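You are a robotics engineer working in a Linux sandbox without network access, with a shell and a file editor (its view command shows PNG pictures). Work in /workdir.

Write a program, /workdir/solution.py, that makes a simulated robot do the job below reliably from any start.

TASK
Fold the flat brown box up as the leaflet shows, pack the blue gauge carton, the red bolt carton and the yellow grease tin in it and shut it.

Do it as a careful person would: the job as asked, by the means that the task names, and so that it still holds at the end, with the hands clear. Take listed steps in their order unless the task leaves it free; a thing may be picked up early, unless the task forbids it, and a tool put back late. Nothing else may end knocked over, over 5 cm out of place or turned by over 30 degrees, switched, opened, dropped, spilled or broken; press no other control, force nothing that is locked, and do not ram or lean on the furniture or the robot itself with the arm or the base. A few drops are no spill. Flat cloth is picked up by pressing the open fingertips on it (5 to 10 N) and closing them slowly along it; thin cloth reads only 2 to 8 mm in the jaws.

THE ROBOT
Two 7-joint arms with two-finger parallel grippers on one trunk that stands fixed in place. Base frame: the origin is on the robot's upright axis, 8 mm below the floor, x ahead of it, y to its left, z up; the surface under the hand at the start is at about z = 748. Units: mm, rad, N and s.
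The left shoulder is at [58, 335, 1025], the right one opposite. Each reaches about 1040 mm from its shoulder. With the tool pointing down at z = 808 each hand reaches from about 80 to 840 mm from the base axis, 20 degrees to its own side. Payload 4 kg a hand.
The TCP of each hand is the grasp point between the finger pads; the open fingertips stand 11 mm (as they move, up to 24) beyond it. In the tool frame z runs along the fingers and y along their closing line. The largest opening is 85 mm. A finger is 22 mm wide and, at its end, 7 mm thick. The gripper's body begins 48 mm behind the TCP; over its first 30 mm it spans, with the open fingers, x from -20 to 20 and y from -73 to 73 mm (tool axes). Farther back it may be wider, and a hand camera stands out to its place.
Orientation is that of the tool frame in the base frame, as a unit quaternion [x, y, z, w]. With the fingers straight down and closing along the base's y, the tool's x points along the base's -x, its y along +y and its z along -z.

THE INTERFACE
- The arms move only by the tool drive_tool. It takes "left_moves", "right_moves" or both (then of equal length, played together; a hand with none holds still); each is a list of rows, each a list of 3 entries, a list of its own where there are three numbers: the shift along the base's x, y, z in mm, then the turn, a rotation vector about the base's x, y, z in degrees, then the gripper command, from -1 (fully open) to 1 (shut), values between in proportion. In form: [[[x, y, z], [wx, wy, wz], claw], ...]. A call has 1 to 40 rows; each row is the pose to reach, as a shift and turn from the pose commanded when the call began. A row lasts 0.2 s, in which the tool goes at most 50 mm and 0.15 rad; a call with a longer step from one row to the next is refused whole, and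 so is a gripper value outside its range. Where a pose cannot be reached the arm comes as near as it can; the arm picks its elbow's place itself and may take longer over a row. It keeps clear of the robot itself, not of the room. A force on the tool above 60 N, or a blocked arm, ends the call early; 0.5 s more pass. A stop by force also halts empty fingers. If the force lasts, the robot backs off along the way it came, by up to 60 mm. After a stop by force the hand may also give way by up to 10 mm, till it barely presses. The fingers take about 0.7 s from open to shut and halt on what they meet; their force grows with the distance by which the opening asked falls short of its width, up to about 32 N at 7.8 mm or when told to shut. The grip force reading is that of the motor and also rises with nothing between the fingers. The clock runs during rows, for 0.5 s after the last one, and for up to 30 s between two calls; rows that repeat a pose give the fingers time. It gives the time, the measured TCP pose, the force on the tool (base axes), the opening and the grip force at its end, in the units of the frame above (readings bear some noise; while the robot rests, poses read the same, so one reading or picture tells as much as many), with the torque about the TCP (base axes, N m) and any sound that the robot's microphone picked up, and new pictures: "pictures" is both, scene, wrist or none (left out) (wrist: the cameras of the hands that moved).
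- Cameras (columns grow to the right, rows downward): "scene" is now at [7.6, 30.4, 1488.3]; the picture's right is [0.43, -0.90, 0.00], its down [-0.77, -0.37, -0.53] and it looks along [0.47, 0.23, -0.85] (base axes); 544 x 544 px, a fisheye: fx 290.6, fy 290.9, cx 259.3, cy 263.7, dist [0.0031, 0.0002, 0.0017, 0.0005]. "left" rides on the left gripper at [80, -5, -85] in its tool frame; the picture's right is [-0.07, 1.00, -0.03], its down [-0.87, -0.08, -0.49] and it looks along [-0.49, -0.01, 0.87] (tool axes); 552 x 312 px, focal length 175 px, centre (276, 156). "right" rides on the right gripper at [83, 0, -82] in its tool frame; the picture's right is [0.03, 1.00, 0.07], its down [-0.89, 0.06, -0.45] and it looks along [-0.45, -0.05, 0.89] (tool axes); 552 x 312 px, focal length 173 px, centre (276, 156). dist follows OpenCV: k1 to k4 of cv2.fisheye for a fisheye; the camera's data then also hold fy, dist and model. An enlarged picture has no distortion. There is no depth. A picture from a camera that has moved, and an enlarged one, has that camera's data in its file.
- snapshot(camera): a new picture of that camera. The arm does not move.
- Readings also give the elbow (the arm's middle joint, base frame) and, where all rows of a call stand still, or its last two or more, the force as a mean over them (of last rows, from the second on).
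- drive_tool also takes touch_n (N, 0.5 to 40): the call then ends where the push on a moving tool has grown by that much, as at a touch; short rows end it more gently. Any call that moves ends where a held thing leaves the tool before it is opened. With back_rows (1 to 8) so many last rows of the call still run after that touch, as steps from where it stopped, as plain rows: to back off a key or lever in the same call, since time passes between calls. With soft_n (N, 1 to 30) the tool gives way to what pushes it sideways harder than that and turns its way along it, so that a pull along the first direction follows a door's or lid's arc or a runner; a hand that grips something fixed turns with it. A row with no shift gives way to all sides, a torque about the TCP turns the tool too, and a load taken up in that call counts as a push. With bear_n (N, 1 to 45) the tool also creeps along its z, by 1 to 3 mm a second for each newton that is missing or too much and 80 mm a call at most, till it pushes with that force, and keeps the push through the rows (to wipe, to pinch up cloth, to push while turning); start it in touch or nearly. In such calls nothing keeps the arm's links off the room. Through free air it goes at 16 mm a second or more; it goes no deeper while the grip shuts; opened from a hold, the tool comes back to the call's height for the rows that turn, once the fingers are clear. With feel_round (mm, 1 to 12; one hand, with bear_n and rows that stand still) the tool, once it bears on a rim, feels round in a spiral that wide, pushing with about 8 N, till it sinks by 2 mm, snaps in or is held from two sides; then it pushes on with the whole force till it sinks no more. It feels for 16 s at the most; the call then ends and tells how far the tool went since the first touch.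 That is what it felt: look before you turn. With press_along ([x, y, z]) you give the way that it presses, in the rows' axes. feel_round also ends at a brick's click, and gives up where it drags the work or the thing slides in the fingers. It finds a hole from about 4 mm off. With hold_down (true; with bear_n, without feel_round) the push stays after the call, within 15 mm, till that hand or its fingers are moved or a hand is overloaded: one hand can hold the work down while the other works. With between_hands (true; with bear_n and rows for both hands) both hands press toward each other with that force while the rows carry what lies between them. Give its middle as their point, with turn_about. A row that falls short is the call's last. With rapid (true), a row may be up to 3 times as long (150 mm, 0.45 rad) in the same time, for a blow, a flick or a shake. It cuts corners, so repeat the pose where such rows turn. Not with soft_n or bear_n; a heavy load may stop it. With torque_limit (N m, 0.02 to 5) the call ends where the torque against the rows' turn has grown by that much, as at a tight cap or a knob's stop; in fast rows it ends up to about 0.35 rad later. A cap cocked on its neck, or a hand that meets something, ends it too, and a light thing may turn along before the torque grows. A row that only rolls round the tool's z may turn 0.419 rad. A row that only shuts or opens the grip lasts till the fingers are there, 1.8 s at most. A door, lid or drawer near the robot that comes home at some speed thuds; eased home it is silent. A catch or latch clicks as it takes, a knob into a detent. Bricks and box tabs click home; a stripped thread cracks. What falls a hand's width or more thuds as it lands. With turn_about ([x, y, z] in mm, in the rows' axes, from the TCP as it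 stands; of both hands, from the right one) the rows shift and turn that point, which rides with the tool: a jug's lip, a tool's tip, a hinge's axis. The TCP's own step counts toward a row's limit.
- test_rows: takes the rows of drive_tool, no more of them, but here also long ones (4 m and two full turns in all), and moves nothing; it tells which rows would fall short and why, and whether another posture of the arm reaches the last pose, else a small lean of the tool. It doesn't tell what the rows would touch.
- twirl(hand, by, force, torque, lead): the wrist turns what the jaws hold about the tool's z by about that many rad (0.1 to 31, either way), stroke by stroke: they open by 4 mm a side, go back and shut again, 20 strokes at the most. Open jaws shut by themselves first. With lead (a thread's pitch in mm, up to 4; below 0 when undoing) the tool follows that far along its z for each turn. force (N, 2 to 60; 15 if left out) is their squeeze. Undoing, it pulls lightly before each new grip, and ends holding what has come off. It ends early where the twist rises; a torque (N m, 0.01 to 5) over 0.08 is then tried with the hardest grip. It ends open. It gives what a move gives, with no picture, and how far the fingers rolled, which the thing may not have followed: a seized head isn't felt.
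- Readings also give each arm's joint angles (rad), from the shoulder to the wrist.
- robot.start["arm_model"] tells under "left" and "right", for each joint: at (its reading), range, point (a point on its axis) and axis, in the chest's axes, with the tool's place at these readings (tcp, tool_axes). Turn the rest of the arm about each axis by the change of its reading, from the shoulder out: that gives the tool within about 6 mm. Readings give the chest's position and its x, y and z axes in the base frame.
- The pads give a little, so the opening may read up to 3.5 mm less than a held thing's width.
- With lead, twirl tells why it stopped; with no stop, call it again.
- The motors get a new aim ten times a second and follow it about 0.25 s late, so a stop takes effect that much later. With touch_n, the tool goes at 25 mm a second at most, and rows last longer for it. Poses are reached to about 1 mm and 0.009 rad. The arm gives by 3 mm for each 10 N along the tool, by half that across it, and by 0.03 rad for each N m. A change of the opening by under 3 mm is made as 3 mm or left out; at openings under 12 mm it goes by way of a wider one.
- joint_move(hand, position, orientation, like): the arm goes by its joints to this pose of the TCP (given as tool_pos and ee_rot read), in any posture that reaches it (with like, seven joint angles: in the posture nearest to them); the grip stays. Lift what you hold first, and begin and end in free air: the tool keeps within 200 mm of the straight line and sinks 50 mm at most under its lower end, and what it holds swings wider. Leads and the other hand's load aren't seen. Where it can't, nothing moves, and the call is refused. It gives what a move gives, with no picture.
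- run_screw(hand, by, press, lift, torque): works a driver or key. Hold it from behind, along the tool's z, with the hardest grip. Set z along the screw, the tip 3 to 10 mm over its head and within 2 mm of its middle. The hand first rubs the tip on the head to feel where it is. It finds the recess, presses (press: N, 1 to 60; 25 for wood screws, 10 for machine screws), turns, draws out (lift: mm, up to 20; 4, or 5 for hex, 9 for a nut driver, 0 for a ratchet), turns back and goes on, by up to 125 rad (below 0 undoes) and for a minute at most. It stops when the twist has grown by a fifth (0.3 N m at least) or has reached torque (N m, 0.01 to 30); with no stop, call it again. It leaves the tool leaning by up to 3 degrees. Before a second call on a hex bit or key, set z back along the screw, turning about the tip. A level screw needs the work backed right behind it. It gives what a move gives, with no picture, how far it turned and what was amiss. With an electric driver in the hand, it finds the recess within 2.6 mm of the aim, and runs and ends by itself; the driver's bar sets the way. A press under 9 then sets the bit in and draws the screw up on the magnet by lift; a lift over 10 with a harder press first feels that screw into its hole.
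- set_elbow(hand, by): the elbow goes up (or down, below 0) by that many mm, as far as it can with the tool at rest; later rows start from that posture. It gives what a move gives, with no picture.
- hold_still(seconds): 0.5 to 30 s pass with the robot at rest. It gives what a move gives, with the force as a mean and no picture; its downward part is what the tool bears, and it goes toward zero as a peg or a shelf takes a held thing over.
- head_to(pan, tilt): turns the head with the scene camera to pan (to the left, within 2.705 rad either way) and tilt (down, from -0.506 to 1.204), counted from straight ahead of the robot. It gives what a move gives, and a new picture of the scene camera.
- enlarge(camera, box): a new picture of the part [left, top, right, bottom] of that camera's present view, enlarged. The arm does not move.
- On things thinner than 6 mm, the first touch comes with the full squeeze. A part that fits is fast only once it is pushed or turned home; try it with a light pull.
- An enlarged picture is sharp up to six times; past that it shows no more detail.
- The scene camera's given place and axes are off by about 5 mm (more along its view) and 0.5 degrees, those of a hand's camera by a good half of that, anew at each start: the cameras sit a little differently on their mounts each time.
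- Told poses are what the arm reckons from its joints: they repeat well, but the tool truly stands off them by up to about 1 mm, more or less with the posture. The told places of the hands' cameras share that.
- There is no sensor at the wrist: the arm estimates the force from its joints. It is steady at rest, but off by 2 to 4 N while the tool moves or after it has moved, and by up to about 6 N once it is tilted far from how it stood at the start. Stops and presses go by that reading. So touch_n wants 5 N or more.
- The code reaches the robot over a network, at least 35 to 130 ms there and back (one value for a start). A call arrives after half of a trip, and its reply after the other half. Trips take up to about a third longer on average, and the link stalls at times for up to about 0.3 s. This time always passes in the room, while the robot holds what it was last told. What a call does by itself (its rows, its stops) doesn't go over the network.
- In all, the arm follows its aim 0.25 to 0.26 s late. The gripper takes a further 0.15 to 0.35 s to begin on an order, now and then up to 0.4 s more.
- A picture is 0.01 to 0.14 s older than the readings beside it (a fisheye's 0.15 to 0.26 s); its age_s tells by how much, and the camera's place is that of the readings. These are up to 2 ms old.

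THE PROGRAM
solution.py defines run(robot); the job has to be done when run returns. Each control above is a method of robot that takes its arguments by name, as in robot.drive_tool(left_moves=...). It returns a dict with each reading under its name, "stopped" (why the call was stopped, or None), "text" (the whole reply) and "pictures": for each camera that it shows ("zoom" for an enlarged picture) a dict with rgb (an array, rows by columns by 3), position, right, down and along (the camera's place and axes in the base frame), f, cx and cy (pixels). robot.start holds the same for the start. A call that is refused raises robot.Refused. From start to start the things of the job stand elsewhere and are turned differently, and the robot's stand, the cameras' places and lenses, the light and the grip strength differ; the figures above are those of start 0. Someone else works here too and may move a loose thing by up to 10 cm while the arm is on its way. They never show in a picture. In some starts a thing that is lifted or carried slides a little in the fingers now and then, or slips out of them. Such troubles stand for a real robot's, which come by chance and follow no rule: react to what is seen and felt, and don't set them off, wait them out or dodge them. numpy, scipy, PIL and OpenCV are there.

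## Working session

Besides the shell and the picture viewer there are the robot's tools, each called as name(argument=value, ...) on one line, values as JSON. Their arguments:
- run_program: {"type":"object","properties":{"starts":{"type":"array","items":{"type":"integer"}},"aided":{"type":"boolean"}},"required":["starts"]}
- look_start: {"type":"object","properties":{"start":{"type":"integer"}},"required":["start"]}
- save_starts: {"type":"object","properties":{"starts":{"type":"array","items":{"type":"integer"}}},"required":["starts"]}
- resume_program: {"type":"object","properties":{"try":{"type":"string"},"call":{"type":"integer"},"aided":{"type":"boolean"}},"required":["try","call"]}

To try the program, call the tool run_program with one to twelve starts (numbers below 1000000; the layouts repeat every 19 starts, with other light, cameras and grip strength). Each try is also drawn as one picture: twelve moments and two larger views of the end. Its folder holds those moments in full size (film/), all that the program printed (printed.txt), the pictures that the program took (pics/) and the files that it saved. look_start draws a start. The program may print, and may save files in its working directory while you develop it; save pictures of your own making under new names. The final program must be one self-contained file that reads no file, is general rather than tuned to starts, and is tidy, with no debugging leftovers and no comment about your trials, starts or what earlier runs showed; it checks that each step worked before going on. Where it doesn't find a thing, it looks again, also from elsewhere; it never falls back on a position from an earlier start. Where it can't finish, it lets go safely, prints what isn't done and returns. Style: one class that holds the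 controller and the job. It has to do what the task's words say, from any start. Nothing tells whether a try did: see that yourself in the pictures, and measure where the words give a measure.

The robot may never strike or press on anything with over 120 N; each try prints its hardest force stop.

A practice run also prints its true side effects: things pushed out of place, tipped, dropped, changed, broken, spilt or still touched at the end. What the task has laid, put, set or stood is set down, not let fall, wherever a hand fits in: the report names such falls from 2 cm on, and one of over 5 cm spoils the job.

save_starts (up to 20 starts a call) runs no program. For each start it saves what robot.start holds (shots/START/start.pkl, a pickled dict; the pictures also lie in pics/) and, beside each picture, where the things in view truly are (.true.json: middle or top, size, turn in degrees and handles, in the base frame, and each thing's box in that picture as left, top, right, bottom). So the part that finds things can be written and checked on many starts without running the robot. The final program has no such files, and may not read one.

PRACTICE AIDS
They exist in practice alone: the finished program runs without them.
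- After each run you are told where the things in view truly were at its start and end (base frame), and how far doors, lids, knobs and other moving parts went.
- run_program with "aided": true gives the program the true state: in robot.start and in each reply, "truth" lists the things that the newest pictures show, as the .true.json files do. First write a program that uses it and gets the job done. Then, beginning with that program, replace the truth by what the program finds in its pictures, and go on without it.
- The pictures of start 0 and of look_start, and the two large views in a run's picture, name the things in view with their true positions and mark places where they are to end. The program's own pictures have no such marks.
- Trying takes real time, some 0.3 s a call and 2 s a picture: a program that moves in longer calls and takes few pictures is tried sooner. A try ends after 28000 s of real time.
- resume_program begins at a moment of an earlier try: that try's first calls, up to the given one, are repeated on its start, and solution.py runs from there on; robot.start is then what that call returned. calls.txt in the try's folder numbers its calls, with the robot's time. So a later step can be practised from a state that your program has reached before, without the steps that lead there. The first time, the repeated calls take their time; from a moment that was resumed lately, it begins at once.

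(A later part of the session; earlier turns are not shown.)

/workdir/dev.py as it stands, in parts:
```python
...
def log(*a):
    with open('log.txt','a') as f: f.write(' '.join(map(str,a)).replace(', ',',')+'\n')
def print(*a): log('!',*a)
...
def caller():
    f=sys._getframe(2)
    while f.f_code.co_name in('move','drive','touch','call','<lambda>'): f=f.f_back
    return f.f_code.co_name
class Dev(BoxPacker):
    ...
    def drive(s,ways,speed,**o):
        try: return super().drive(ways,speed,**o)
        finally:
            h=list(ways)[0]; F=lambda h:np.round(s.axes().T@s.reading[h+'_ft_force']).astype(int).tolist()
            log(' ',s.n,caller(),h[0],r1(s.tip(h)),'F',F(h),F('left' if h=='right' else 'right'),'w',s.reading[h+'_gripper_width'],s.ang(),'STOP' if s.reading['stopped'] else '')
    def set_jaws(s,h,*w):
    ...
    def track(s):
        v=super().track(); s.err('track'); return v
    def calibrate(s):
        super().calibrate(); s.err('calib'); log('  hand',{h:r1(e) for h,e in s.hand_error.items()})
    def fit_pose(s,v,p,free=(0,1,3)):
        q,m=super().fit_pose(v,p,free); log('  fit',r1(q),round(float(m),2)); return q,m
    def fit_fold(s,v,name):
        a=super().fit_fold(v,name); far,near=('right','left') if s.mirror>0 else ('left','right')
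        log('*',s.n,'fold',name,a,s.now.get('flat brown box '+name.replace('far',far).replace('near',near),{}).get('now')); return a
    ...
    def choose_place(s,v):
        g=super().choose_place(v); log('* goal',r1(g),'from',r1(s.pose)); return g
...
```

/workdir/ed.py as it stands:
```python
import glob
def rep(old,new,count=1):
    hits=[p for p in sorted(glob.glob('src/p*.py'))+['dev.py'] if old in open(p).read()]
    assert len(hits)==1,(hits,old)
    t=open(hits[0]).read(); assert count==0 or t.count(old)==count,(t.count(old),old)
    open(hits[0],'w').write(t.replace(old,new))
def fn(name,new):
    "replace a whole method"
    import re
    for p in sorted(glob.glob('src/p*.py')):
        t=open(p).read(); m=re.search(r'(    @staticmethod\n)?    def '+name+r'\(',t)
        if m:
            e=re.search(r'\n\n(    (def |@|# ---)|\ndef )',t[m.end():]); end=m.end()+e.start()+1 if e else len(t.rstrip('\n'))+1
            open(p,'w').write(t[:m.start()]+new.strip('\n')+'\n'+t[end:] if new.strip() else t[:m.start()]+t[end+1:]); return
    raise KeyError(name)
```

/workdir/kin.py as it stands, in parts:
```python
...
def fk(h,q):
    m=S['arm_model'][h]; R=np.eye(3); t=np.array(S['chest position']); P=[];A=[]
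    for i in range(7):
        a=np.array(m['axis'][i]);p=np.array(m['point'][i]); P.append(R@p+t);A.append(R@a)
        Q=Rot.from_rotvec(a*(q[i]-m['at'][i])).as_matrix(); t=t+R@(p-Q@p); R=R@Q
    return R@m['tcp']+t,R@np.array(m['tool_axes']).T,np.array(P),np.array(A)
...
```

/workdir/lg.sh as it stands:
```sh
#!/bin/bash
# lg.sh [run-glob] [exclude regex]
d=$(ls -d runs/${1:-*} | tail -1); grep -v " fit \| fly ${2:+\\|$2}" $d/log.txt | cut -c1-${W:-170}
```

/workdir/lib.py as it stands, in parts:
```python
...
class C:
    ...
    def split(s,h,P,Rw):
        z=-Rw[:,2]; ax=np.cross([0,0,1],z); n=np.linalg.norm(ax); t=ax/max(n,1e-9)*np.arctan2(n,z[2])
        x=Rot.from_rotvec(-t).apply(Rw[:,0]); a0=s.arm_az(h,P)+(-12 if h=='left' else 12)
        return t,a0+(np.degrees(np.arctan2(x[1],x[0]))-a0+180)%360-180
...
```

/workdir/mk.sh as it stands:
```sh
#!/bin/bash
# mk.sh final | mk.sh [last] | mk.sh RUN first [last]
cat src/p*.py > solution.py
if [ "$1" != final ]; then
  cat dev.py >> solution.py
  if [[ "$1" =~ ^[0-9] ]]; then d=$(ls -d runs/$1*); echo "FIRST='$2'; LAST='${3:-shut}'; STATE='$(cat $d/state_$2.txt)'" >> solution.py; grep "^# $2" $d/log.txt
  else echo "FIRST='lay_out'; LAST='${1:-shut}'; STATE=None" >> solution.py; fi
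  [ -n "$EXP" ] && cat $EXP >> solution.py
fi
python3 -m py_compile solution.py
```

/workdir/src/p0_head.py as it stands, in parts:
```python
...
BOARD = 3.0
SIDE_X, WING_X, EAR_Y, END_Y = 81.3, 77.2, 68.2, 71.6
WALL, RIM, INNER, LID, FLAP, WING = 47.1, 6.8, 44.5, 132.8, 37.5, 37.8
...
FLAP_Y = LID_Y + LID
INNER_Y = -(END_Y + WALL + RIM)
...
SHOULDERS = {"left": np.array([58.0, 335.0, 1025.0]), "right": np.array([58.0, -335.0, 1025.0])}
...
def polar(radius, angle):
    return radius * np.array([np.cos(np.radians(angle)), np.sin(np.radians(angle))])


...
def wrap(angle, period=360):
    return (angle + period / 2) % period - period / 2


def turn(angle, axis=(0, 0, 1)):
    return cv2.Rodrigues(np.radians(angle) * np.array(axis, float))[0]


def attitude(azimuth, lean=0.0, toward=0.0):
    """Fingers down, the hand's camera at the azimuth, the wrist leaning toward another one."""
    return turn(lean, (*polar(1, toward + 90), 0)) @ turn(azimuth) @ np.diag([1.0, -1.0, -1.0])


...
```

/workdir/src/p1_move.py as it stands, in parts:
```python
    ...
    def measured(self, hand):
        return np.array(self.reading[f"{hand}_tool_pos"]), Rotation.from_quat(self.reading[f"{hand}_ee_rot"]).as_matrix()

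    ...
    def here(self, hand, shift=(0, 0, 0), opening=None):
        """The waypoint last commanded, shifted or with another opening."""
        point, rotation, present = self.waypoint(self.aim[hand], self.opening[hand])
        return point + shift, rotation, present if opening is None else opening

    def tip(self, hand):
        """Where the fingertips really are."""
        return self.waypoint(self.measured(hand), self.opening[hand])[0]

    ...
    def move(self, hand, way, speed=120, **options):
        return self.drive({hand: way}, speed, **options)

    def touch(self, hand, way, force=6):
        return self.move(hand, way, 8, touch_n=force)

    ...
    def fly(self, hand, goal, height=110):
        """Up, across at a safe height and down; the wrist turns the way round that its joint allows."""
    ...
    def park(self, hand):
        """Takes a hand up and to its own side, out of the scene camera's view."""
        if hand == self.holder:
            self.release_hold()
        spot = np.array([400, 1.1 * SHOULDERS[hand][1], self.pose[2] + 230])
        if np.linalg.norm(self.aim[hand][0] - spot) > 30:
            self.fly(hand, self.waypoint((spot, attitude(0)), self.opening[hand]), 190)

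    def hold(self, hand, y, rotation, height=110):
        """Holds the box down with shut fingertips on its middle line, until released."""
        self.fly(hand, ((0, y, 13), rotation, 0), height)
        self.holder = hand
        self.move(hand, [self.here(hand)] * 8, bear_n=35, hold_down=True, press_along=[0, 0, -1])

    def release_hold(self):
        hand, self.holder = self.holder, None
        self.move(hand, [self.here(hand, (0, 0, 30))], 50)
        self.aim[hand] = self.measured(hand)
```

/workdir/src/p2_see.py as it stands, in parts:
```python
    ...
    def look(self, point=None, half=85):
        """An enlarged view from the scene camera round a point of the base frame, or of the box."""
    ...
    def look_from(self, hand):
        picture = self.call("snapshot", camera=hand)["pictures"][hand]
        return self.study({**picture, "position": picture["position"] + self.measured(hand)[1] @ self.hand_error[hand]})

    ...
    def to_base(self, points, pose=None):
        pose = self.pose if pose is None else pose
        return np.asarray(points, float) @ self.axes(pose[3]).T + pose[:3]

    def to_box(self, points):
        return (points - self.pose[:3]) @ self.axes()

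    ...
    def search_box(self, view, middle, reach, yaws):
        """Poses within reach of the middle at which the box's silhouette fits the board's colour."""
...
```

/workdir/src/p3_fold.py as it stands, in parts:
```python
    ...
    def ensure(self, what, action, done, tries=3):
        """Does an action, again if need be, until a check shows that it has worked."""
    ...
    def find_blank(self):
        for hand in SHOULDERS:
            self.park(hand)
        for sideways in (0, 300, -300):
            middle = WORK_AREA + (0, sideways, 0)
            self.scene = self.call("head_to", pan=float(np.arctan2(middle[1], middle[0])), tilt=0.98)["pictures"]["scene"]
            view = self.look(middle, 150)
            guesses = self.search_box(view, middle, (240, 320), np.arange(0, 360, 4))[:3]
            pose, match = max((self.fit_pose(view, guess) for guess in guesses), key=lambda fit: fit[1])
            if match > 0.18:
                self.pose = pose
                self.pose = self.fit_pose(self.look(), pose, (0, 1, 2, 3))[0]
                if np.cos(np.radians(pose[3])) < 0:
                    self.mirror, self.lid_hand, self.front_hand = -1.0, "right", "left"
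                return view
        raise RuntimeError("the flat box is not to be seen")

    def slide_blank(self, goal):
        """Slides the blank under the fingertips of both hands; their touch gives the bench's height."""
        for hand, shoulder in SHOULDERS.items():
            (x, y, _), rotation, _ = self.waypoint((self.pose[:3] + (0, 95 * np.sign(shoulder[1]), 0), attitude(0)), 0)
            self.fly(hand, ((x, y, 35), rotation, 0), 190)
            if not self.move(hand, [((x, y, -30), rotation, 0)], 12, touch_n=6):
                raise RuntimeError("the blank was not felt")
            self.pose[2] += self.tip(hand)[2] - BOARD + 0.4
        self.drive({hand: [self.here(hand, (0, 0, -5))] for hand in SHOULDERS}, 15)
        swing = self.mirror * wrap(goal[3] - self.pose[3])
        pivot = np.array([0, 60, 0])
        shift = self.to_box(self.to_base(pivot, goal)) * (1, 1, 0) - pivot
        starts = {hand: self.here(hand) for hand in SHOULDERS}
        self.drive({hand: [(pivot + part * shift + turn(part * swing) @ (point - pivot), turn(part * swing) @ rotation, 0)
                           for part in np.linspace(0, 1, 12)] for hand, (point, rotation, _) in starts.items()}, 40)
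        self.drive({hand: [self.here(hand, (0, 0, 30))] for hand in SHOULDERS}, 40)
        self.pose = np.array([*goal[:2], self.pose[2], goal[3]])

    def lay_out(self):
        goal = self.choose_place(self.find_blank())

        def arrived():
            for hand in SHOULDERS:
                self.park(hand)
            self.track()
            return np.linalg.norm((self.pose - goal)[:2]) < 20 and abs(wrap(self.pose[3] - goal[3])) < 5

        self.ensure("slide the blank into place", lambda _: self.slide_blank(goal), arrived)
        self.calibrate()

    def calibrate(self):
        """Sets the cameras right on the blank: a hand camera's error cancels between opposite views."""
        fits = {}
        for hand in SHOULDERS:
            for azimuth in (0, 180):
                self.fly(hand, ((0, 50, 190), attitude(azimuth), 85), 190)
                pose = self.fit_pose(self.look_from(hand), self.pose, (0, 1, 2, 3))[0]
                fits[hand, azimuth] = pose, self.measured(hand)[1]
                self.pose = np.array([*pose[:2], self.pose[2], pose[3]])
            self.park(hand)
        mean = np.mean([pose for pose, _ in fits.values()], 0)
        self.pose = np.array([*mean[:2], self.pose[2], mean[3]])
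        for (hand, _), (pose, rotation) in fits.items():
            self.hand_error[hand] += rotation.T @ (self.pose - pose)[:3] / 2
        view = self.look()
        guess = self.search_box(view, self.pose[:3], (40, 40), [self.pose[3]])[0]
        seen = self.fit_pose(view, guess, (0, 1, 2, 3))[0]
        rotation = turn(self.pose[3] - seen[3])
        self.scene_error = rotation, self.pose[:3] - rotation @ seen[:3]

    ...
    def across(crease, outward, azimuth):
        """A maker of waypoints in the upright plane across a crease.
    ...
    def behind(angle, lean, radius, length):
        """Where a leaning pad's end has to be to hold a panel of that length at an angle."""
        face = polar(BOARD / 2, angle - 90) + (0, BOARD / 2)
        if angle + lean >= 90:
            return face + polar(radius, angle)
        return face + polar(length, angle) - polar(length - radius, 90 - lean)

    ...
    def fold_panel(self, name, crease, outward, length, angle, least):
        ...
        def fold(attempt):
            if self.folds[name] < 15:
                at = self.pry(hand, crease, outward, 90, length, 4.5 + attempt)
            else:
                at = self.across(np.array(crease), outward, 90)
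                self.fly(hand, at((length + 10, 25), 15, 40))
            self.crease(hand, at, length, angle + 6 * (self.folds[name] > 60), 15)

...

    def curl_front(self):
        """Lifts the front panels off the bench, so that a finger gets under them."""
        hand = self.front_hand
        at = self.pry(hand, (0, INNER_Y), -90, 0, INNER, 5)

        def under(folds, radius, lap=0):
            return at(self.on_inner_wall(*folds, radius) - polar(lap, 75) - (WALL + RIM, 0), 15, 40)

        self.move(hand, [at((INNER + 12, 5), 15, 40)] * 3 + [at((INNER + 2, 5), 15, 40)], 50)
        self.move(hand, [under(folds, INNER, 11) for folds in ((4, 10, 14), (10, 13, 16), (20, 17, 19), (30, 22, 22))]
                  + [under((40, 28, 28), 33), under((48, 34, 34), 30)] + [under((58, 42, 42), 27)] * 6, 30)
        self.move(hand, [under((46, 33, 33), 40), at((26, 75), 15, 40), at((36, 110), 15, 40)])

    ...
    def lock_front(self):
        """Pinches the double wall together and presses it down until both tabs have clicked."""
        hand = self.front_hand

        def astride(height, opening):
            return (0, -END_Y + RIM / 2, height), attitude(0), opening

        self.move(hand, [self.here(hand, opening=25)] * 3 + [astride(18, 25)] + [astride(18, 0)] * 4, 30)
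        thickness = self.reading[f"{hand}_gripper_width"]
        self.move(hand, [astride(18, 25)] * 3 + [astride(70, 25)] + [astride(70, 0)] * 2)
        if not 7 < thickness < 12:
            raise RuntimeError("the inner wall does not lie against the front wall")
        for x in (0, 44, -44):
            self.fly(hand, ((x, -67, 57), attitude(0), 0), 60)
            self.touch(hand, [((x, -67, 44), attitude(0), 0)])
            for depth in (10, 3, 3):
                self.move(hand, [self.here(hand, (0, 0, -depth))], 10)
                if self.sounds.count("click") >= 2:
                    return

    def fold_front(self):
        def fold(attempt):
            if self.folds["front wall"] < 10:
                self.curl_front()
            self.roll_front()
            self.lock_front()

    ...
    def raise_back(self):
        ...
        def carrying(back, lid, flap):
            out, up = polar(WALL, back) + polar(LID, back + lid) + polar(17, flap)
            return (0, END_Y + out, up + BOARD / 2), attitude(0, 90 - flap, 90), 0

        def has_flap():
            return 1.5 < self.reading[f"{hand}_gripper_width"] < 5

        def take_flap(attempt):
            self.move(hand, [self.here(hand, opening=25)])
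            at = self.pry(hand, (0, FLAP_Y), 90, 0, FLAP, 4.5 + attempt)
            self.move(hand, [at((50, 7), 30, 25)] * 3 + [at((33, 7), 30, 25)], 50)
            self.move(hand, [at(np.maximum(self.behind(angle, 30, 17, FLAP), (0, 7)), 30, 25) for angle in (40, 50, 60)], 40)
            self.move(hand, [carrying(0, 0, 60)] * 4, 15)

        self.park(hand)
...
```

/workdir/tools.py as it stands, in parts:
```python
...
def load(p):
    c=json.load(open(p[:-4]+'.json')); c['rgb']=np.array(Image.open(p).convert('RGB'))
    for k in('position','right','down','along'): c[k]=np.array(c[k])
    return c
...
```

```bash
cd /workdir && python3 - <<'E'
from ed import *
fn('slide_blank','''
    def feel_bench(self, hand):
        self.fly(hand, ((0, 0, 35), attitude(0), 0), 190)
        if not self.move(hand, [((0, 0, -30), attitude(0), 0)], 12, touch_n=6):
            raise RuntimeError("the blank was not felt")
        self.pose[2] += self.tip(hand)[2] - BOARD + 0.4
''')
fn('lay_out','''
    def lay_out(self):
        """Takes the blank by its near side and slides it to where both hands can work on it."""
        goal = self.choose_place(self.find_blank())
        end = -1 if self.mirror * wrap(self.pose[3], 180) > 0 else 1
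        hand, holder = (self.lid_hand, self.front_hand)[::end]
        self.feel_bench(hand)
        self.calibrate(hand)
        goal[2] = self.pose[2]

        def slide(attempt):
            self.hold(holder, -25 * end, attitude(0, 40, -90 * end))
            self.track()
            self.take_panel(hand, "near side", (-SIDE_X, 30 * end), 180, 90 * end, WALL, attempt)
            self.park(holder)
            swing, pivot = self.mirror * wrap(goal[3] - self.pose[3]), np.array([0, 60, 0])
            shift = self.to_box(self.to_base(pivot, goal)) - pivot
            point, rotation, _ = self.here(hand)
            self.move(hand, [(pivot + part * shift + turn(part * swing) @ (point - pivot), turn(part * swing) @ rotation, 0)
                             for part in np.linspace(0, 1, 16)], 25, touch_n=20)
            self.pose = goal.copy()
            self.move(hand, [self.here(hand, opening=25)] * 4 + [self.here(hand, (-30, 0, 25), 25)], 50)

        def arrived():
            self.park_both()
            self.fit_fold(self.track(), "near side")
            return np.linalg.norm((self.pose - goal)[:2]) < 15 and abs(wrap(self.pose[3] - goal[3])) < 5

        self.ensure("slide the blank into place", slide, arrived, 4)
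        self.calibrate(holder)
''')
fn('calibrate','''
    def calibrate(self, hand):
        """Sets the cameras right on the blank: a hand camera's error cancels between opposite views."""
        fits = []
        for azimuth in (0, 180):
            self.fly(hand, ((0, 50, 190), attitude(azimuth), 85), 190)
            fits.append((self.fit_pose(self.look_from(hand), self.pose, (0, 1, 2, 3))[0], self.measured(hand)[1]))
        self.park(hand)
        self.pose[[0, 1, 3]] = (fits[0][0] + fits[1][0])[[0, 1, 3]] / 2
        self.hand_error[hand] += fits[0][1].T @ (self.pose - fits[0][0])[:3]
        self.scene_error = np.eye(3), np.zeros(3)
        view = self.look()
        guess = self.search_box(view, self.pose[:3], (40, 40), [self.pose[3]])[0]
        seen = self.fit_pose(view, guess, (0, 1, 2, 3))[0]
        rotation = turn(self.pose[3] - seen[3])
        self.scene_error = rotation, self.pose[:3] - rotation @ seen[:3]
''')
fn('pry','''
    def pry(self, hand, name, crease, outward, azimuth, length, attempt):
        """Lifts a flat panel by pressing a pad on its cut edge, so that it stays a finger's way open.

        A first, firm lift leaves the edge just off the bench, where the pad then takes it easily.
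        Returns the waypoint maker for the crease as it was felt.
        """
        at = seen = self.across(np.array(crease, float), outward, azimuth)
        if self.folds[name] > 18:
            self.fly(hand, at((length + 12, 25), 15, 40))
            return at

        def arc(radius, angle):
            return at(polar(radius, angle) + (0, level), 3.5, 85)

        self.fly(hand, at((length - 20, 25), 3.5, 85))
        self.move(hand, [at((length + 10, 20), 3.5, 85)], 80)
        for squeeze, top in ((10 + 3 * attempt, 30), (5, 60)):
            self.move(hand, [at((length + 8, 3), 3.5, 85)], 50)
            self.touch(hand, [at((length + 8, -4), 3.5, 85)], 5)
            level = np.clip((self.tip(hand) - at((0, 0), 3.5, 85)[0])[2] - 0.5, -2.5, 1)
            if not self.touch(hand, [arc(length + 6, 0), arc(length - 12, 0)]):
                raise RuntimeError("the panel's edge was not felt")
            error = (self.tip(hand) - seen((length, 0), 3.5, 85)[0])[:2] @ polar(1, outward)
            at = self.across(crease + polar(np.clip(error, -6, 3), outward), outward, azimuth)
            self.move(hand, [arc(length - squeeze, angle) for angle in [0, 0, *range(0, top, 5)] + [top] * 6], 25)
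            self.move(hand, [arc(length + extra, part * top) for extra, part in ((-4, 0.83), (0, 0.67), (5, 0.47), (10, 0.37))], 50)
        return at

    def take_panel(self, hand, name, crease, outward, azimuth, length, attempt):
        """Pries a panel up and pinches it, 60 degrees off the bench and 20 mm from its edge."""
        at = self.pry(hand, name, crease, outward, azimuth, length, attempt)
        self.move(hand, [at((length + 12, 7), 30, 25)] * 3 + [at((length - 4.5, 7), 30, 25)], 50)
        self.move(hand, [at(np.maximum(self.behind(angle, 30, length - 20, length), (0, 7)), 30, 25) for angle in (40, 50, 60)], 40)
        self.move(hand, [at(polar(length - 20, 60) + (0, BOARD / 2), 30, 0)] * 4, 15)
        self.check_pinch(hand, name)

    def check_pinch(self, hand, name):
        if not 1.5 < self.reading[f"{hand}_gripper_width"] < 5:
            raise RuntimeError(f"the {name} is not between the fingers")
''')
rep('''            if self.folds[name] < 15:
                at = self.pry(hand, crease, outward, 90, length, 4.5 + attempt)
            else:
                at = self.across(np.array(crease), outward, 90)
                self.fly(hand, at((length + 10, 25), 15, 40))
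''','''            at = self.pry(hand, name, crease, outward, 90, length, attempt)
''')
rep('''    def curl_front(self):''','''    def curl_front(self, attempt):''')
rep('''self.pry(hand, (0, INNER_Y), -90, 0, INNER, 5)''','''self.pry(hand, "inner wall", (0, INNER_Y), -90, 0, INNER, attempt)''')
rep('''self.curl_front()''','''self.curl_front(attempt)''')
rep('''        self.move(hand, [self.here(hand, opening=25)] * 3 + [astride(18, 25)] + [astride(18, 0)] * 4, 30)
        thickness = self.reading[f"{hand}_gripper_width"]
''','''        for height in (16, 10, 16, 10):
            self.move(hand, [self.here(hand, opening=24)] * 3 + [astride(height, 24)] + [astride(height, 0)] * 12, 30)
            thickness = self.reading[f"{hand}_gripper_width"]
            if thickness < 10.5:
                break
''')
rep("if not 7 < thickness < 12:","if not 7 < thickness < 10.5:")
rep('''        def has_flap():
            return 1.5 < self.reading[f"{hand}_gripper_width"] < 5

        def take_flap(attempt):
            self.move(hand, [self.here(hand, opening=25)])
            at = self.pry(hand, (0, FLAP_Y), 90, 0, FLAP, 4.5 + attempt)
            self.move(hand, [at((50, 7), 30, 25)] * 3 + [at((33, 7), 30, 25)], 50)
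            self.move(hand, [at(np.maximum(self.behind(angle, 30, 17, FLAP), (0, 7)), 30, 25) for angle in (40, 50, 60)], 40)
            self.move(hand, [carrying(0, 0, 60)] * 4, 15)
''','''        def has_flap():
            return 1.5 < self.reading[f"{hand}_gripper_width"] < 5

        def take_flap(attempt):
            self.take_panel(hand, "flap", (0, FLAP_Y), 90, 0, FLAP, attempt)
''')
rep("polar(17, flap)","polar(FLAP - 20, flap)")
rep('''    def hold(self, hand, y''','''    def park_both(self):
        for hand in sorted(SHOULDERS, key=lambda hand: hand == self.holder):
            self.park(hand)

    def hold(self, hand, y''')
rep('''            self.release_hold()
        spot =''','''            self.release_hold()
        elif self.opening[hand] < self.reading[f"{hand}_gripper_width"] - 1.5:
            self.move(hand, [self.here(hand, opening=min(self.reading[f"{hand}_gripper_width"] + 15, 85))] * 4)
        spot =''')
rep('''        for hand in SHOULDERS:
            self.park(hand)
        for sideways''','''        self.park_both()
        for sideways''')
rep('''            for hand in SHOULDERS:
                self.park(hand)
''','''            self.park_both()
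''',2)
rep('''    def calibrate(s):
        super().calibrate();''','''    def calibrate(s,h):
        super().calibrate(h);''')
E
./mk.sh
```

```text
(no output)
```

run_program(starts=[0,1,18], aided=true)

```text
start 0: the program ran to its end; ended at 768 s after 288 calls; force stops 0; side effects: none; picture: runs/043_start0/film.png
truly, at the start (base frame, mm): flat brown box middle [502.0, -74.0, 750.0], turned 54.0 degrees; blue gauge carton middle [757.0, -11.0, 759.0], turned 79.0 degrees; flat brown box inside top [501.0, -73.0, 751.0], turned 54.0 degrees; red bolt carton middle [714.0, 164.0, 757.0], turned -166.0 degrees; yellow grease tin middle [756.0, -99.0, 759.0], turned -109.0 degrees; flat brown box right lid wing middle [407.0, 114.0, 750.0], turned to 0.0 degrees (shut 90.0, open 0.0); flat brown box right back ear middle [488.0, 67.0, 750.0], turned to 0.0 degrees (shut 90.0, open 0.0); flat brown box left side middle [439.0, -159.0, 750.0], turned to 0.0 degrees (shut 90.0, open 0.0); flat brown box right side middle [564.0, 10.0, 750.0], turned to -0.0 degrees (shut 90.0, open 0.0); flat brown box lid middle [353.0, 36.0, 750.0], turned to -0.0 degrees (shut 90.0, open 0.0); flat brown box left back ear middle [363.0, -102.0, 750.0], turned to 0.0 degrees (shut 90.0, open 0.0); flat brown box left front ear middle [518.0, -216.0, 750.0], turned to -0.0 degrees (shut 90.0, open 0.0); flat brown box back wall middle [425.0, -18.0, 750.0], turned to -0.0 degrees (shut 90.0, open 0.0); flat brown box lid flap middle [284.0, 87.0, 750.0], turned to -0.0 degrees (shut 90.0, open 0.0); yellow towel middle [435.0, 496.0, 773.0], its own corners [[457.0, 509.0, 751.0], [495.0, 569.0, 765.0], [479.0, 565.0, 807.0], [421.0, 341.0,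 757.0]], 23% lying open; flat brown box front wall middle [579.0, -131.0, 750.0], turned to -0.0 degrees (shut 90.0, open 0.0)
truly, at the end (base frame, mm): flat brown box middle [505.0, -49.0, 750.0], turned 1.0 degrees; blue gauge carton middle [757.0, -11.0, 759.0], turned 79.0 degrees; flat brown box inside top [505.0, -48.0, 751.0], turned 1.0 degrees; red bolt carton middle [714.0, 164.0, 757.0], turned -166.0 degrees; yellow grease tin middle [756.0, -99.0, 759.0], turned -109.0 degrees; flat brown box right front ear middle [558.0, -117.0, 774.0], turned to 89.6 degrees (shut 90.0, open 0.0); flat brown box wall top middle [505.0, -118.0, 797.0], turned to 82.8 degrees (shut 90.0, open 0.0); flat brown box right side middle [587.0, -48.0, 774.0], turned to 88.8 degrees (shut 90.0, open 0.0); flat brown box inner wall middle [505.0, -114.0, 775.0], turned to 96.3 degrees (shut 90.0, open 0.0); flat brown box front wall middle [505.0, -121.0, 774.0], turned to 89.4 degrees (shut 90.0, open 0.0); yellow towel middle [435.0, 496.0, 773.0], its own corners [[457.0, 509.0, 751.0], [495.0, 569.0, 765.0], [479.0, 565.0, 807.0], [421.0, 341.0, 757.0]], 23% lying open; flat brown box lid flap middle [503.0, 165.0, 881.0], turned to 45.4 degrees (shut 90.0, open 0.0); flat brown box right back ear middle [560.0, 22.0, 774.0], turned to 83.5 degrees (shut 90.0, open 0.0); flat brown box left front ear middle [453.0, -118.0, 774.0], turned to 89.6 degrees (shut 90.0, open 0.0); flat brown box right lid wing middle [579.0, 104.0, 834.0], turned to 95.5 degrees (shut 90.0, open 0.0); flat brown box left side middle [423.0, -50.0, 774.0], turned to 88.8 degrees (shut 90.0, open 0.0)
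truly, parts that move: flat brown box right lid wing turns from 90 (shut) to 0 (open) degrees: 0 at the start, 0 to 159.3 on the way, 95.5 at the end; flat brown box right back ear turns from 90 (shut) to 0 (open) degrees: 0 at the start, -7 to 140 on the way, 83.5 at the end; flat brown box left side turns from 90 (shut) to 0 (open) degrees: 0 at the start, 0 to 139.2 on the way, 88.8 at the end; flat brown box right side turns from 90 (shut) to 0 (open) degrees: -0 at the start, -0 to 137.8 on the way, 88.8 at the end; flat brown box lid turns from 90 (shut) to 0 (open) degrees: -0 at the start, -0.2 to 11.6 on the way, 6.2 at the end; flat brown box left back ear turns from 90 (shut) to 0 (open) degrees: 0 at the start, -9.9 to 141.1 on the way, 83.5 at the end; flat brown box left front ear turns from 90 (shut) to 0 (open) degrees: -0 at the start, -9.9 to 144 on the way, 89.6 at the end; flat brown box back wall turns from 90 (shut) to 0 (open) degrees: -0 at the start, -0.1 to 84.6 on the way, 33.8 at the end

start 1: the program ran to its end; ended at 167 s after 66 calls; force stops 0; side effects: none; picture: runs/043_start1/film.png
truly, at the start (base frame, mm): flat brown box middle [441.0, 189.0, 748.0], turned -19.0 degrees; blue gauge carton middle [592.0, -16.0, 757.0], turned -127.0 degrees; flat brown box inside top [442.0, 191.0, 750.0], turned -19.0 degrees; red bolt carton middle [546.0, -117.0, 756.0], turned 85.0 degrees; yellow grease tin middle [660.0, 103.0, 757.0], turned -50.0 degrees; red tray middle [534.0, -251.0, 762.0], turned -81.0 degrees; steel knurled nut middle [552.0, -385.0, 885.0], turned -18.0 degrees; lantern handle middle [593.0, -398.0, 894.0], turned -18.0 degrees; flat brown box right front ear middle [509.0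, 63.0, 748.0], turned to -0.0 degrees (shut 90.0, open 0.0); flat brown box back wall middle [472.0, 279.0, 748.0], turned to -0.0 degrees (shut 90.0, open 0.0); flat brown box lid middle [500.0, 364.0, 748.0], turned to 0.0 degrees (shut 90.0, open 0.0); flat brown box left back ear middle [372.0, 312.0, 748.0], turned to 0.0 degrees (shut 90.0, open 0.0); lantern hood middle [593.0, -398.0, 848.0], turned -18.0 degrees; flat brown box inner wall middle [393.0, 48.0, 748.0], turned to 0.0 degrees (shut 90.0, open 0.0); flat brown box left lid wing middle [412.0, 398.0, 748.0], turned to 0.0 degrees (shut 90.0, open 0.0); steel knurled nut middle [634.0, -411.0, 885.0], turned -18.0 degrees
truly, at the end (base frame, mm): flat brown box middle [443.0, 191.0, 748.0], turned -19.0 degrees; blue gauge carton middle [592.0, -16.0, 757.0], turned -127.0 degrees; flat brown box inside top [443.0, 193.0, 750.0], turned -19.0 degrees; red bolt carton middle [546.0, -117.0, 756.0], turned 85.0 degrees; yellow grease tin middle [660.0, 103.0, 757.0], turned -50.0 degrees; steel knurled nut middle [552.0, -385.0, 885.0], turned -18.0 degrees; lantern handle middle [593.0, -398.0, 894.0], turned -18.0 degrees; flat brown box left back ear middle [377.0, 314.0, 759.0], turned to 0.0 degrees (shut 90.0, open 0.0); lantern hood middle [593.0, -398.0, 848.0], turned -18.0 degrees; flat brown box left lid wing middle [415.0, 400.0, 748.0], turned to 0.0 degrees (shut 90.0, open 0.0); flat brown box lid middle [503.0, 366.0, 748.0], turned to -0.0 degrees (shut 90.0, open 0.0); flat brown box back wall middle [474.0, 281.0, 748.0], turned to 0.0 degrees (shut 90.0, open 0.0); flat brown box left side middle [346.0, 225.0, 759.0], turned to 26.7 degrees (shut 90.0, open 0.0); orange lantern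 middle [586.0, -420.0, 820.0], turned -18.0 degrees; flat brown box lid flap middle [531.0, 447.0, 748.0], turned to -0.0 degrees (shut 90.0, open 0.0); red tray middle [534.0, -251.0, 762.0], turned -81.0 degrees
truly, parts that move: flat brown box right front ear turns from 90 (shut) to 0 (open) degrees: -0 at the start, -0 to -0 on the way, 0 at the end; flat brown box back wall turns from 90 (shut) to 0 (open) degrees: -0 at the start, -0 to -0 on the way, 0 at the end; flat brown box lid turns from 90 (shut) to 0 (open) degrees: 0 at the start, 0 to 0 on the way, -0 at the end; flat brown box left back ear turns from 90 (shut) to 0 (open) degrees: 0 at the start, 0 to 0 on the way, 0 at the end; flat brown box inner wall turns from 90 (shut) to 0 (open) degrees: 0 at the start, 0 to 0 on the way, -0 at the end; flat brown box left lid wing turns from 90 (shut) to 0 (open) degrees: 0 at the start, 0 to 0 on the way, 0 at the end; flat brown box lid flap turns from 90 (shut) to 0 (open) degrees: 0 at the start, 0 to 0 on the way, -0 at the end; flat brown box left side turns from 90 (shut) to 0 (open) degrees: -0 at the start, -0 to 56.2 on the way, 26.7 at the end

start 18: the program ran to its end; ended at 209 s after 77 calls; force stops 0; side effects: none; picture: runs/043_start18/film.png
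truly, at the start (base frame, mm): flat brown box middle [449.0, 53.0, 750.0], turned 168.0 degrees; blue gauge carton middle [708.0, -129.0, 758.0], turned -98.0 degrees; flat brown box inside top [448.0, 52.0, 752.0], turned 168.0 degrees; red bolt carton middle [651.0, 134.0, 758.0], turned 115.0 degrees; yellow grease tin middle [701.0, 9.0, 759.0], turned 143.0 degrees; flat brown box left lid wing middle [503.0, -150.0, 750.0], turned to 0.0 degrees (shut 90.0, open 0.0); flat brown box left back ear middle [532.0, -61.0, 750.0], turned to 0.0 degrees (shut 90.0, open 0.0); flat brown box lid middle [411.0, -128.0, 750.0], turned to 0.0 degrees (shut 90.0, open 0.0); flat brown box back wall middle [429.0, -40.0, 750.0], turned to -0.0 degrees (shut 90.0, open 0.0); flat brown box lid flap middle [393.0, -212.0, 750.0], turned to 0.0 degrees (shut 90.0, open 0.0); flat brown box wall top middle [473.0, 173.0, 750.0], turned to -0.0 degrees (shut 90.0, open 0.0); flat brown box right front ear middle [366.0, 170.0, 750.0], turned to -0.0 degrees (shut 90.0, open 0.0); flat brown box inner wall middle [479.0, 199.0, 750.0], turned to 0.0 degrees (shut 90.0, open 0.0); flat brown box front wall middle [468.0, 147.0, 750.0], turned to -0.0 degrees (shut 90.0, open 0.0); flat brown box left side middle [551.0, 32.0, 750.0], turned to -0.0 degrees (shut 90.0, open 0.0); flat brown box right side middle [346.0, 75.0, 750.0], turned to -0.0 degrees (shut 90.0, open 0.0)
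truly, at the end (base frame, mm): flat brown box middle [485.0, 5.0, 750.0], turned 178.0 degrees; blue gauge carton middle [708.0, -129.0, 758.0], turned -98.0 degrees; flat brown box inside top [485.0, 4.0, 752.0], turned 178.0 degrees; red bolt carton middle [651.0, 134.0, 758.0], turned 115.0 degrees; yellow grease tin middle [701.0, 9.0, 759.0], turned 143.0 degrees; steel knurled nut middle [504.0, -553.0, 886.0], turned -97.0 degrees; lantern handle middle [499.0, -595.0, 896.0], turned -97.0 degrees; flat brown box lid flap middle [476.0, -265.0, 750.0], turned to 0.0 degrees (shut 90.0, open 0.0); lantern hood middle [499.0, -595.0, 850.0], turned -97.0 degrees; yellow towel middle [539.0, 515.0, 773.0], its own corners [[563.0, 522.0, 751.0], [615.0, 570.0, 766.0], [598.0, 571.0, 807.0], [486.0, 369.0, 757.0]], 23% lying open; flat brown box right lid wing middle [384.0, -180.0, 750.0], turned to -0.0 degrees (shut 90.0, open 0.0); steel knurled nut middle [494.0, -638.0, 886.0], turned -97.0 degrees; orange lantern middle [476.0, -593.0, 822.0], turned -97.0 degrees; flat brown box lid middle [479.0, -180.0, 750.0], turned to 0.0 degrees (shut 90.0, open 0.0); red tray middle [616.0, -371.0, 763.0], turned -105.0 degrees; flat brown box inner wall middle [490.0, 154.0, 750.0], turned to -0.0 degrees (shut 90.0, open 0.0)
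truly, parts that move: flat brown box left lid wing turns from 90 (shut) to 0 (open) degrees: 0 at the start, 0 to 0.1 on the way, 0.1 at the end; flat brown box left back ear turns from 90 (shut) to 0 (open) degrees: 0 at the start, 0 to 0.3 on the way, 0.3 at the end; flat brown box lid turns from 90 (shut) to 0 (open) degrees: 0 at the start, -0.1 to 0.1 on the way, 0 at the end; flat brown box back wall turns from 90 (shut) to 0 (open) degrees: -0 at the start, -0.3 to 0.1 on the way, -0 at the end; flat brown box lid flap turns from 90 (shut) to 0 (open) degrees: 0 at the start, 0 to 0 on the way, 0 at the end; flat brown box wall top turns from 90 (shut) to 0 (open) degrees: -0 at the start, -0 to -0 on the way, -0 at the end; flat brown box right front ear turns from 90 (shut) to 0 (open) degrees: -0 at the start, -0 to -0 on the way, -0 at the end; flat brown box inner wall turns from 90 (shut) to 0 (open) degrees: 0 at the start, 0 to 0 on the way, -0 at the end
```

```bash
cd /workdir; for s in 0 1 18; do echo == $s; ./lg.sh "*_start$s" '^ \|track'; done
```

```text
== 0
# lay_out call 0 t 0.0
* goal [492.0,-48.0,762.9,0.0] from [502.2,-79.1,762.9,53.4]
* 13 calib [0.8,-0.0,-1.0] 0.2
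* 37 fold near side 30 None
! slide the blank into place: not yet done
* 50 fold near side 31 None
* 56 calib [0.6,-0.3,-1.0] -0.1
# raise_sides call 56 t 160.0
* 78 fold far side 85 82.0
* 86 fold near side 82 82.9
# fold_ears call 86 t 260.4
* 93 fold far back ear 79 81.0
* 99 fold near back ear 80 81.7
* 112 fold far front ear 80 81.1
* 118 fold near front ear 86 83.6
# fold_front call 118 t 352.1
! TXT 141 roll_front stopped in row 2 (right hand): the held thing left the tool; the commanded pose is now the measured one
! TXT 152 lock_front heard: click,click
# raise_back call 154 t 433.2
# fold_lid_parts call 181 t 506.0
* 208 fold far wing 96 None
* 227 fold near wing 103 None
# pack call 229 t 649.0
* 231 blue [-3.1,0.4] [-1.1,-1.5] 0.4
* 231 red [-4.7,-2.1] [-5.7,-1.1] 1.9
* 231 yellow [-4.3,0.3] [-5.2,-7.0] 
* grip blue gauge carton ('right',[6.6,79.4,17.0,46.5])
! pack the blue gauge carton: the right hand did not get to its place
* 236 blue [-3.2,0.5] [-1.0,-1.6] 0.5
* 236 red [-4.9,-2.0] [-5.8,-1.4] 1.0
* 236 yellow [-4.3,0.4] [-5.4,-7.0] 
* grip blue gauge carton ('right',[6.6,79.5,17.0,46.4])
! pack the blue gauge carton: the right hand did not get to its place
* 241 blue [-3.1,0.4] [-1.2,-1.5] -0.1
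* 241 red [-4.9,-2.1] [-6.0,-1.2] 1.7
* 241 yellow [-4.3,0.3] [-5.2,-7.0] 
* grip blue gauge carton ('right',[6.6,78.9,17.0,46.5])
! pack the blue gauge carton: the right hand did not get to its place
* 246 blue [-3.1,0.4] [-1.1,-1.5] 0.4
* 246 red [-4.9,-2.1] [-6.0,-1.2] 1.7
* 246 yellow [-4.3,0.4] [-5.4,-7.0] 
* grip blue gauge carton ('right',[6.6,79.4,17.0,46.5])
! pack the blue gauge carton: the right hand did not get to its place
* 251 blue [-3.2,0.5] [-1.0,-1.6] 0.5
* 251 red [-4.8,-2.2] [-6.3,-0.9] 2.4
* 251 yellow [-4.3,0.3] [-5.2,-7.0] 
* grip blue gauge carton ('right',[6.6,79.5,17.0,46.4])
! pack the blue gauge carton: the right hand did not get to its place
* 256 blue [-3.2,0.4] [-1.2,-1.5] -0.1
* 256 red [-5.0,-2.1] [-6.0,-1.2] 1.7
* 256 yellow [-4.4,0.3] [-5.2,-7.0] 
* grip blue gauge carton ('right',[6.6,78.9,17.0,46.5])
! pack the blue gauge carton: the right hand did not get to its place
* 261 blue [-3.2,0.5] [-1.1,-1.6] 0.4
* 261 red [-4.9,-2.0] [-5.8,-1.5] 1.0
* 261 yellow [-4.3,0.3] [-5.2,-7.0] 
* grip blue gauge carton ('right',[6.6,79.4,17.0,46.4])
! pack the blue gauge carton: the right hand did not get to its place
* 266 blue [-3.2,0.5] [-1.1,-1.6] 0.4
* 266 red [-4.9,-2.1] [-6.1,-1.1] 1.9
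* 266 yellow [-4.3,0.4] [-5.4,-7.0] 
* grip blue gauge carton ('right',[6.6,79.4,17.0,46.4])
! pack the blue gauge carton: the right hand did not get to its place
* 271 blue [-3.2,0.5] [-1.1,-1.6] 0.4
* 271 red [-4.8,-2.2] [-6.3,-0.9] 2.4
* 271 yellow [-4.3,0.4] [-5.4,-7.0] 
* grip blue gauge carton ('right',[6.6,79.4,17.0,46.4])
! pack the blue gauge carton: the right hand did not get to its place
* 276 blue [-3.2,0.5] [-1.1,-1.6] 0.4
* 276 red [-4.9,-2.1] [-6.0,-1.2] 1.7
* 276 yellow [-4.3,0.4] [-5.4,-7.0] 
* grip blue gauge carton ('right',[6.6,79.4,17.0,46.4])
! pack the blue gauge carton: the right hand did not get to its place
* 281 blue [-3.3,0.4] [-1.1,-1.5] 0.4
* 281 red [-5.0,-2.1] [-6.1,-1.1] 1.9
* 281 yellow [-4.4,0.4] [-5.4,-7.0] 
* grip blue gauge carton ('right',[6.6,79.4,17.0,46.5])
! pack the blue gauge carton: the right hand did not get to its place
* 286 blue [-3.2,0.5] [-1.0,-1.6] 0.5
* 286 red [-4.9,-2.1] [-6.0,-1.2] 1.7
* 286 yellow [-4.3,0.4] [-5.4,-7.0] 
* grip blue gauge carton ('right',[6.6,79.5,17.0,46.4])
! pack the blue gauge carton: the right hand did not get to its place
! Gave up: not in the box: blue gauge carton,red bolt carton,yellow grease tin. Not done: pack the articles,shut the lid.
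# end 288 768.4 Ls=89 LFe=90 LBe=84 RBe=84 F=89 T=83 B=34 Lw=94 Rw=96 Fl=45 box=[505,-49,750],1,0 Rs=89 RFe=90 I=96 Lid=6
== 1
# lay_out call 0 t 0.0
* goal [404.0,56.0,748.7,364.0] from [436.1,186.8,748.7,341.4]
* 14 calib [0.0,-0.1,0.3] 0.3
! TXT 31 take_panel left hand out of reach,approached as far as the arm can: row 2 (row 2: joint 1,4,7 at its end (1 is at the shoulder); short by 13.0 mm and 0.122 rad)
! TXT 32 take_panel left hand out of reach,approached as far as the arm can: row 1 (row 1: joint 1,4,7 at its end (1 is at the shoulder); short by 3.0 mm and 0.105 rad)
! TXT 33 take_panel left hand out of reach,approached as far as the arm can: row 1 (row 1: joint 1,4,7 at its end (1 is at the shoulder); short by 1.0 mm and 0.052 rad)
! slide the blank into place: the near side is not between the fingers
* 39 fold near side 27 26.7
! slide the blank into place: not yet done
! slide the blank into place: the left hand did not get to its place
* 48 fold near side 28 26.7
! slide the blank into place: not yet done
! slide the blank into place: the left hand did not get to its place
* 57 fold near side 28 26.7
! slide the blank into place: not yet done
! slide the blank into place: the left hand did not get to its place
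* 66 fold near side 28 26.7
! slide the blank into place: not yet done
! Gave up: could not slide the blank into place. Not done: lay the blank out,raise the sides,fold the ears in,roll and lock the front wall,raise the back wall,fold the li
# end 66 166.8 Ls=27 LBe=0 RBe=0 B=0 Lid=0 Lw=0 Rw=0 Fl=0 box=[443,191,748],-19,0 Rs=0 LFe=0 RFe=0 F=0 T=0 I=0
== 18
# lay_out call 0 t 0.0
* goal [468.0,8.0,755.4,180.0] from [445.4,58.2,755.4,168.3]
* 13 calib [-0.6,-0.6,-0.3] 0.1
! TXT 29 take_panel left hand out of reach,approached as far as the arm can: row 4 (row 4: joint 4 at its end (1 is at the shoulder); short by 10.0 mm and 0.087 rad)
* 37 fold near side 31 None
! slide the blank into place: not yet done
* 51 fold near side 31 None
! slide the blank into place: not yet done
* 64 fold near side 31 None
! slide the blank into place: not yet done
* 77 fold near side 31 None
! slide the blank into place: not yet done
! Gave up: could not slide the blank into place. Not done: lay the blank out,raise the sides,fold the ears in,roll and lock the front wall,raise the back wall,fold the li
# end 77 208.8 Ls=0 RFe=0 LBe=0 F=0 T=0 I=0 B=0 Lid=0 Lw=0 Fl=0 box=[485,5,750],178,0 Rs=32 LFe=0 RBe=0 Rw=0
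```

```bash
cd /workdir && grep -A12 '^# pack' runs/043_start0/log.txt | grep -v fit | cut -c1-150; cat kin.py; python3 -c "
import pickle
d=pickle.load(open('shots/0/start.pkl','rb'))['arm_model']
for h in ('left','right'):
    m=d[h]; print(m.keys() if isinstance(m,dict) else type(m)); print([ (j['range']) for j in m['joints']])
print(d['left'])
"
```

```text
# pack call 229 t 649.0
* 230 track [-2.2,0.5,-1.0] 0.3
* 231 blue [-3.1,0.4] [-1.1,-1.5] 0.4
* 231 red [-4.7,-2.1] [-5.7,-1.1] 1.9
* 231 yellow [-4.3,0.3] [-5.2,-7.0] 
* grip blue gauge carton ('right',[6.6,79.4,17.0,46.5])
! TXT 232 fly right hand out of reach,approached as far as the arm can: row 19 (row 19: joint 7 at its end (1 is at the shoulder); short by 16.0 mm an
  232 fly r [129.3,-86.8,193.9] F [-1,2,1] [0,0,1] w 85.2  
! TXT 233 fly right hand out of reach,approached as far as the arm can: row 1 (row 1: joint 7 at its end (1 is at the shoulder); short by 9.0 mm and 0
  233 fly r [129.4,-87.3,193.1] F [-1,1,1] [0,0,1] w 85.2  
! pack the blue gauge carton: the right hand did not get to its place
import pickle,numpy as np
from scipy.spatial.transform import Rotation as Rot
from lib import ori,rz
S=pickle.load(open('shots/5/start.pkl','rb'))
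def fk(h,q):
    m=S['arm_model'][h]; R=np.eye(3); t=np.array(S['chest position']); P=[];A=[]
    for i in range(7):
        a=np.array(m['axis'][i]);p=np.array(m['point'][i]); P.append(R@p+t);A.append(R@a)
        Q=Rot.from_rotvec(a*(q[i]-m['at'][i])).as_matrix(); t=t+R@(p-Q@p); R=R@Q
    return R@m['tcp']+t,R@np.array(m['tool_axes']).T,np.array(P),np.array(A)
if __name__=='__main__':
    np.set_printoptions(precision=2,suppress=True)
    for h in('left','right'):
        for q in([0,0,0,0,0,0,0],[0,.5,0,1.4,0,1.24,0],[0,.5,0,1.4,0,1.24,1],[.5,.5,0,1.4,0,1.24,0],[0,.5,.5,1.4,0,1.24,0]):
            p,R,P,A=fk(h,q); print(h,q,p,'x',R[:,0],'z',R[:,2],'elbow',P[3])
dict_keys(['at', 'range', 'point', 'axis', 'slides', 'tcp', 'tool_axes'])Traceback (most recent call last):
  File "<string>", line 5, in <module>
    m=d[h]; print(m.keys() if isinstance(m,dict) else type(m)); print([ (j['range']) for j in m['joints']])
                                                                                              ~^^^^^^^^^^
KeyError: 'joints'
```

```bash
cd /workdir && sed -i 's/grep -v " fit \\| fly /grep -v "^  fit \\|^  [0-9]* fly /' lg.sh; python3 -c "
import pickle,numpy as np
np.set_printoptions(precision=2,suppress=True,linewidth=200)
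d=pickle.load(open('shots/0/start.pkl','rb'))['arm_model']
for h in ('left','right'): print(d[h]['range'])
from kin import *
for h in ('left','right'):
    p,R,P,A=fk(h,[0]*7); print(p,P.round().tolist(),A.round(2).tolist())
"; grep -n '' runs/043_start0/calls.txt | sed -n '225,234p' | cut -c1-200; grep '^  22[0-9]' runs/043_start0/log.txt | cut -c1-120
```

```text
[[-3.05433, 3.05433], [-2.19911, 2.19911], [-3.05433, 3.05433], [0.03491, 2.53073], [-3.05433, 3.05433], [-2.04204, 2.04204], [-3.05433, 3.05433]]
[[-3.05433, 3.05433], [-2.19911, 2.19911], [-3.05433, 3.05433], [0.03491, 2.53073], [-3.05433, 3.05433], [-2.04204, 2.04204], [-3.05433, 3.05433]]
[  59.59  328.83 2069.26] [[60.0, 330.0, 896.0], [60.0, 335.0, 1025.0], [60.0, 342.0, 1235.0], [60.0, 336.0, 1445.0], [60.0, 329.0, 1654.0], [60.0, 329.0, 1760.0], [60.0, 329.0, 1927.0]] [[0.0, 0.0, -1.0], [0.0, 1.0, 0.0], [-0.0, 0.0, 1.0], [0.0, 1.0, -0.0], [-0.0, 0.0, 1.0], [-0.0, 1.0, -0.0], [-0.0, 0.0, 1.0]]
[  59.69 -328.57 2069.35] [[60.0, -330.0, 896.0], [60.0, -335.0, 1025.0], [60.0, -342.0, 1235.0], [60.0, -335.0, 1445.0], [60.0, -329.0, 1654.0], [60.0, -329.0, 1760.0], [60.0, -329.0, 1927.0]] [[0.0, 0.0, 1.0], [-0.0, 1.0, 0.0], [0.0, -0.0, -1.0], [-0.0, 1.0, -0.0], [0.0, -0.0, -1.0], [-0.0, 1.0, -0.0], [0.0, -0.0, -1.0]]
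225:225 634.0 s drive_tool
226:226 638.3 s drive_tool
227:227 638.5 s enlarge
228:228 644.8 s drive_tool
229:229 649.0 s drive_tool
230:230 649.2 s enlarge
231:231 649.5 s enlarge
232:232 654.5 s drive_tool
233:233 655.3 s drive_tool
234:234 659.6 s drive_tool
  220 pry l [-52.1,205.5,32.6] F [-9,0,7] [-2,-5,33] w 85.6 Lw=55 
  221 pry l [-74.2,204.3,21.2] F [-1,-1,1] [-2,-5,33] w 85.2 Lw=26 
  222 crease l [-88.9,205.3,9.0] F [0,-1,1] [-2,-5,33] w 40.0  
  223 crease l [-25.7,205.0,19.6] F [-1,0,4] [-2,-5,33] w 40.0 Lw=157 
  225 crease l [-73.1,204.5,80.1] F [0,-2,0] [-2,-5,33] w 40.0 Lw=94 
  226 fly l [-96.7,418.2,206.8] F [1,-2,0] [-2,-5,33] w 40.0  
  228 fold_lid_parts r [-2.6,88.1,149.3] F [0,0,-2] [1,-2,0] w 0.0 B=34 Lid=6 Fl=45 box=[505,-49,750],1,0 
  229 fly r [-104.8,-318.6,205.0] F [0,2,0] [1,-1,0] w 0.0  
```

```bash
cd /workdir && python3 - <<'E'
from ed import *
rep("""'STOP' if s.reading['stopped'] else '')""","""'STOP' if s.reading['stopped'] else '',np.degrees(s.reading[h+'_joint angles']).astype(int).tolist() if caller()=='fly' else '')""")
E
grep 'TXT 23[23]' runs/043_start0/log.txt; cat > x.py <<'E'
def exp(s):
    for h in SHOULDERS: log('!',np.degrees(s.reading[h+'_joint angles']).astype(int).tolist())
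    log('!',[l for l in s.reading['text'].split('\n') if 'allow' in l])
E
EXP=x.py ./mk.sh 043_start0 pack
```

```text
! TXT 232 fly right hand out of reach,approached as far as the arm can: row 19 (row 19: joint 7 at its end (1 is at the shoulder); short by 16.0 mm and 0.052 rad)
! TXT 233 fly right hand out of reach,approached as far as the arm can: row 1 (row 1: joint 7 at its end (1 is at the shoulder); short by 9.0 mm and 0.017 rad)
# pack call 229 t 649.0
```

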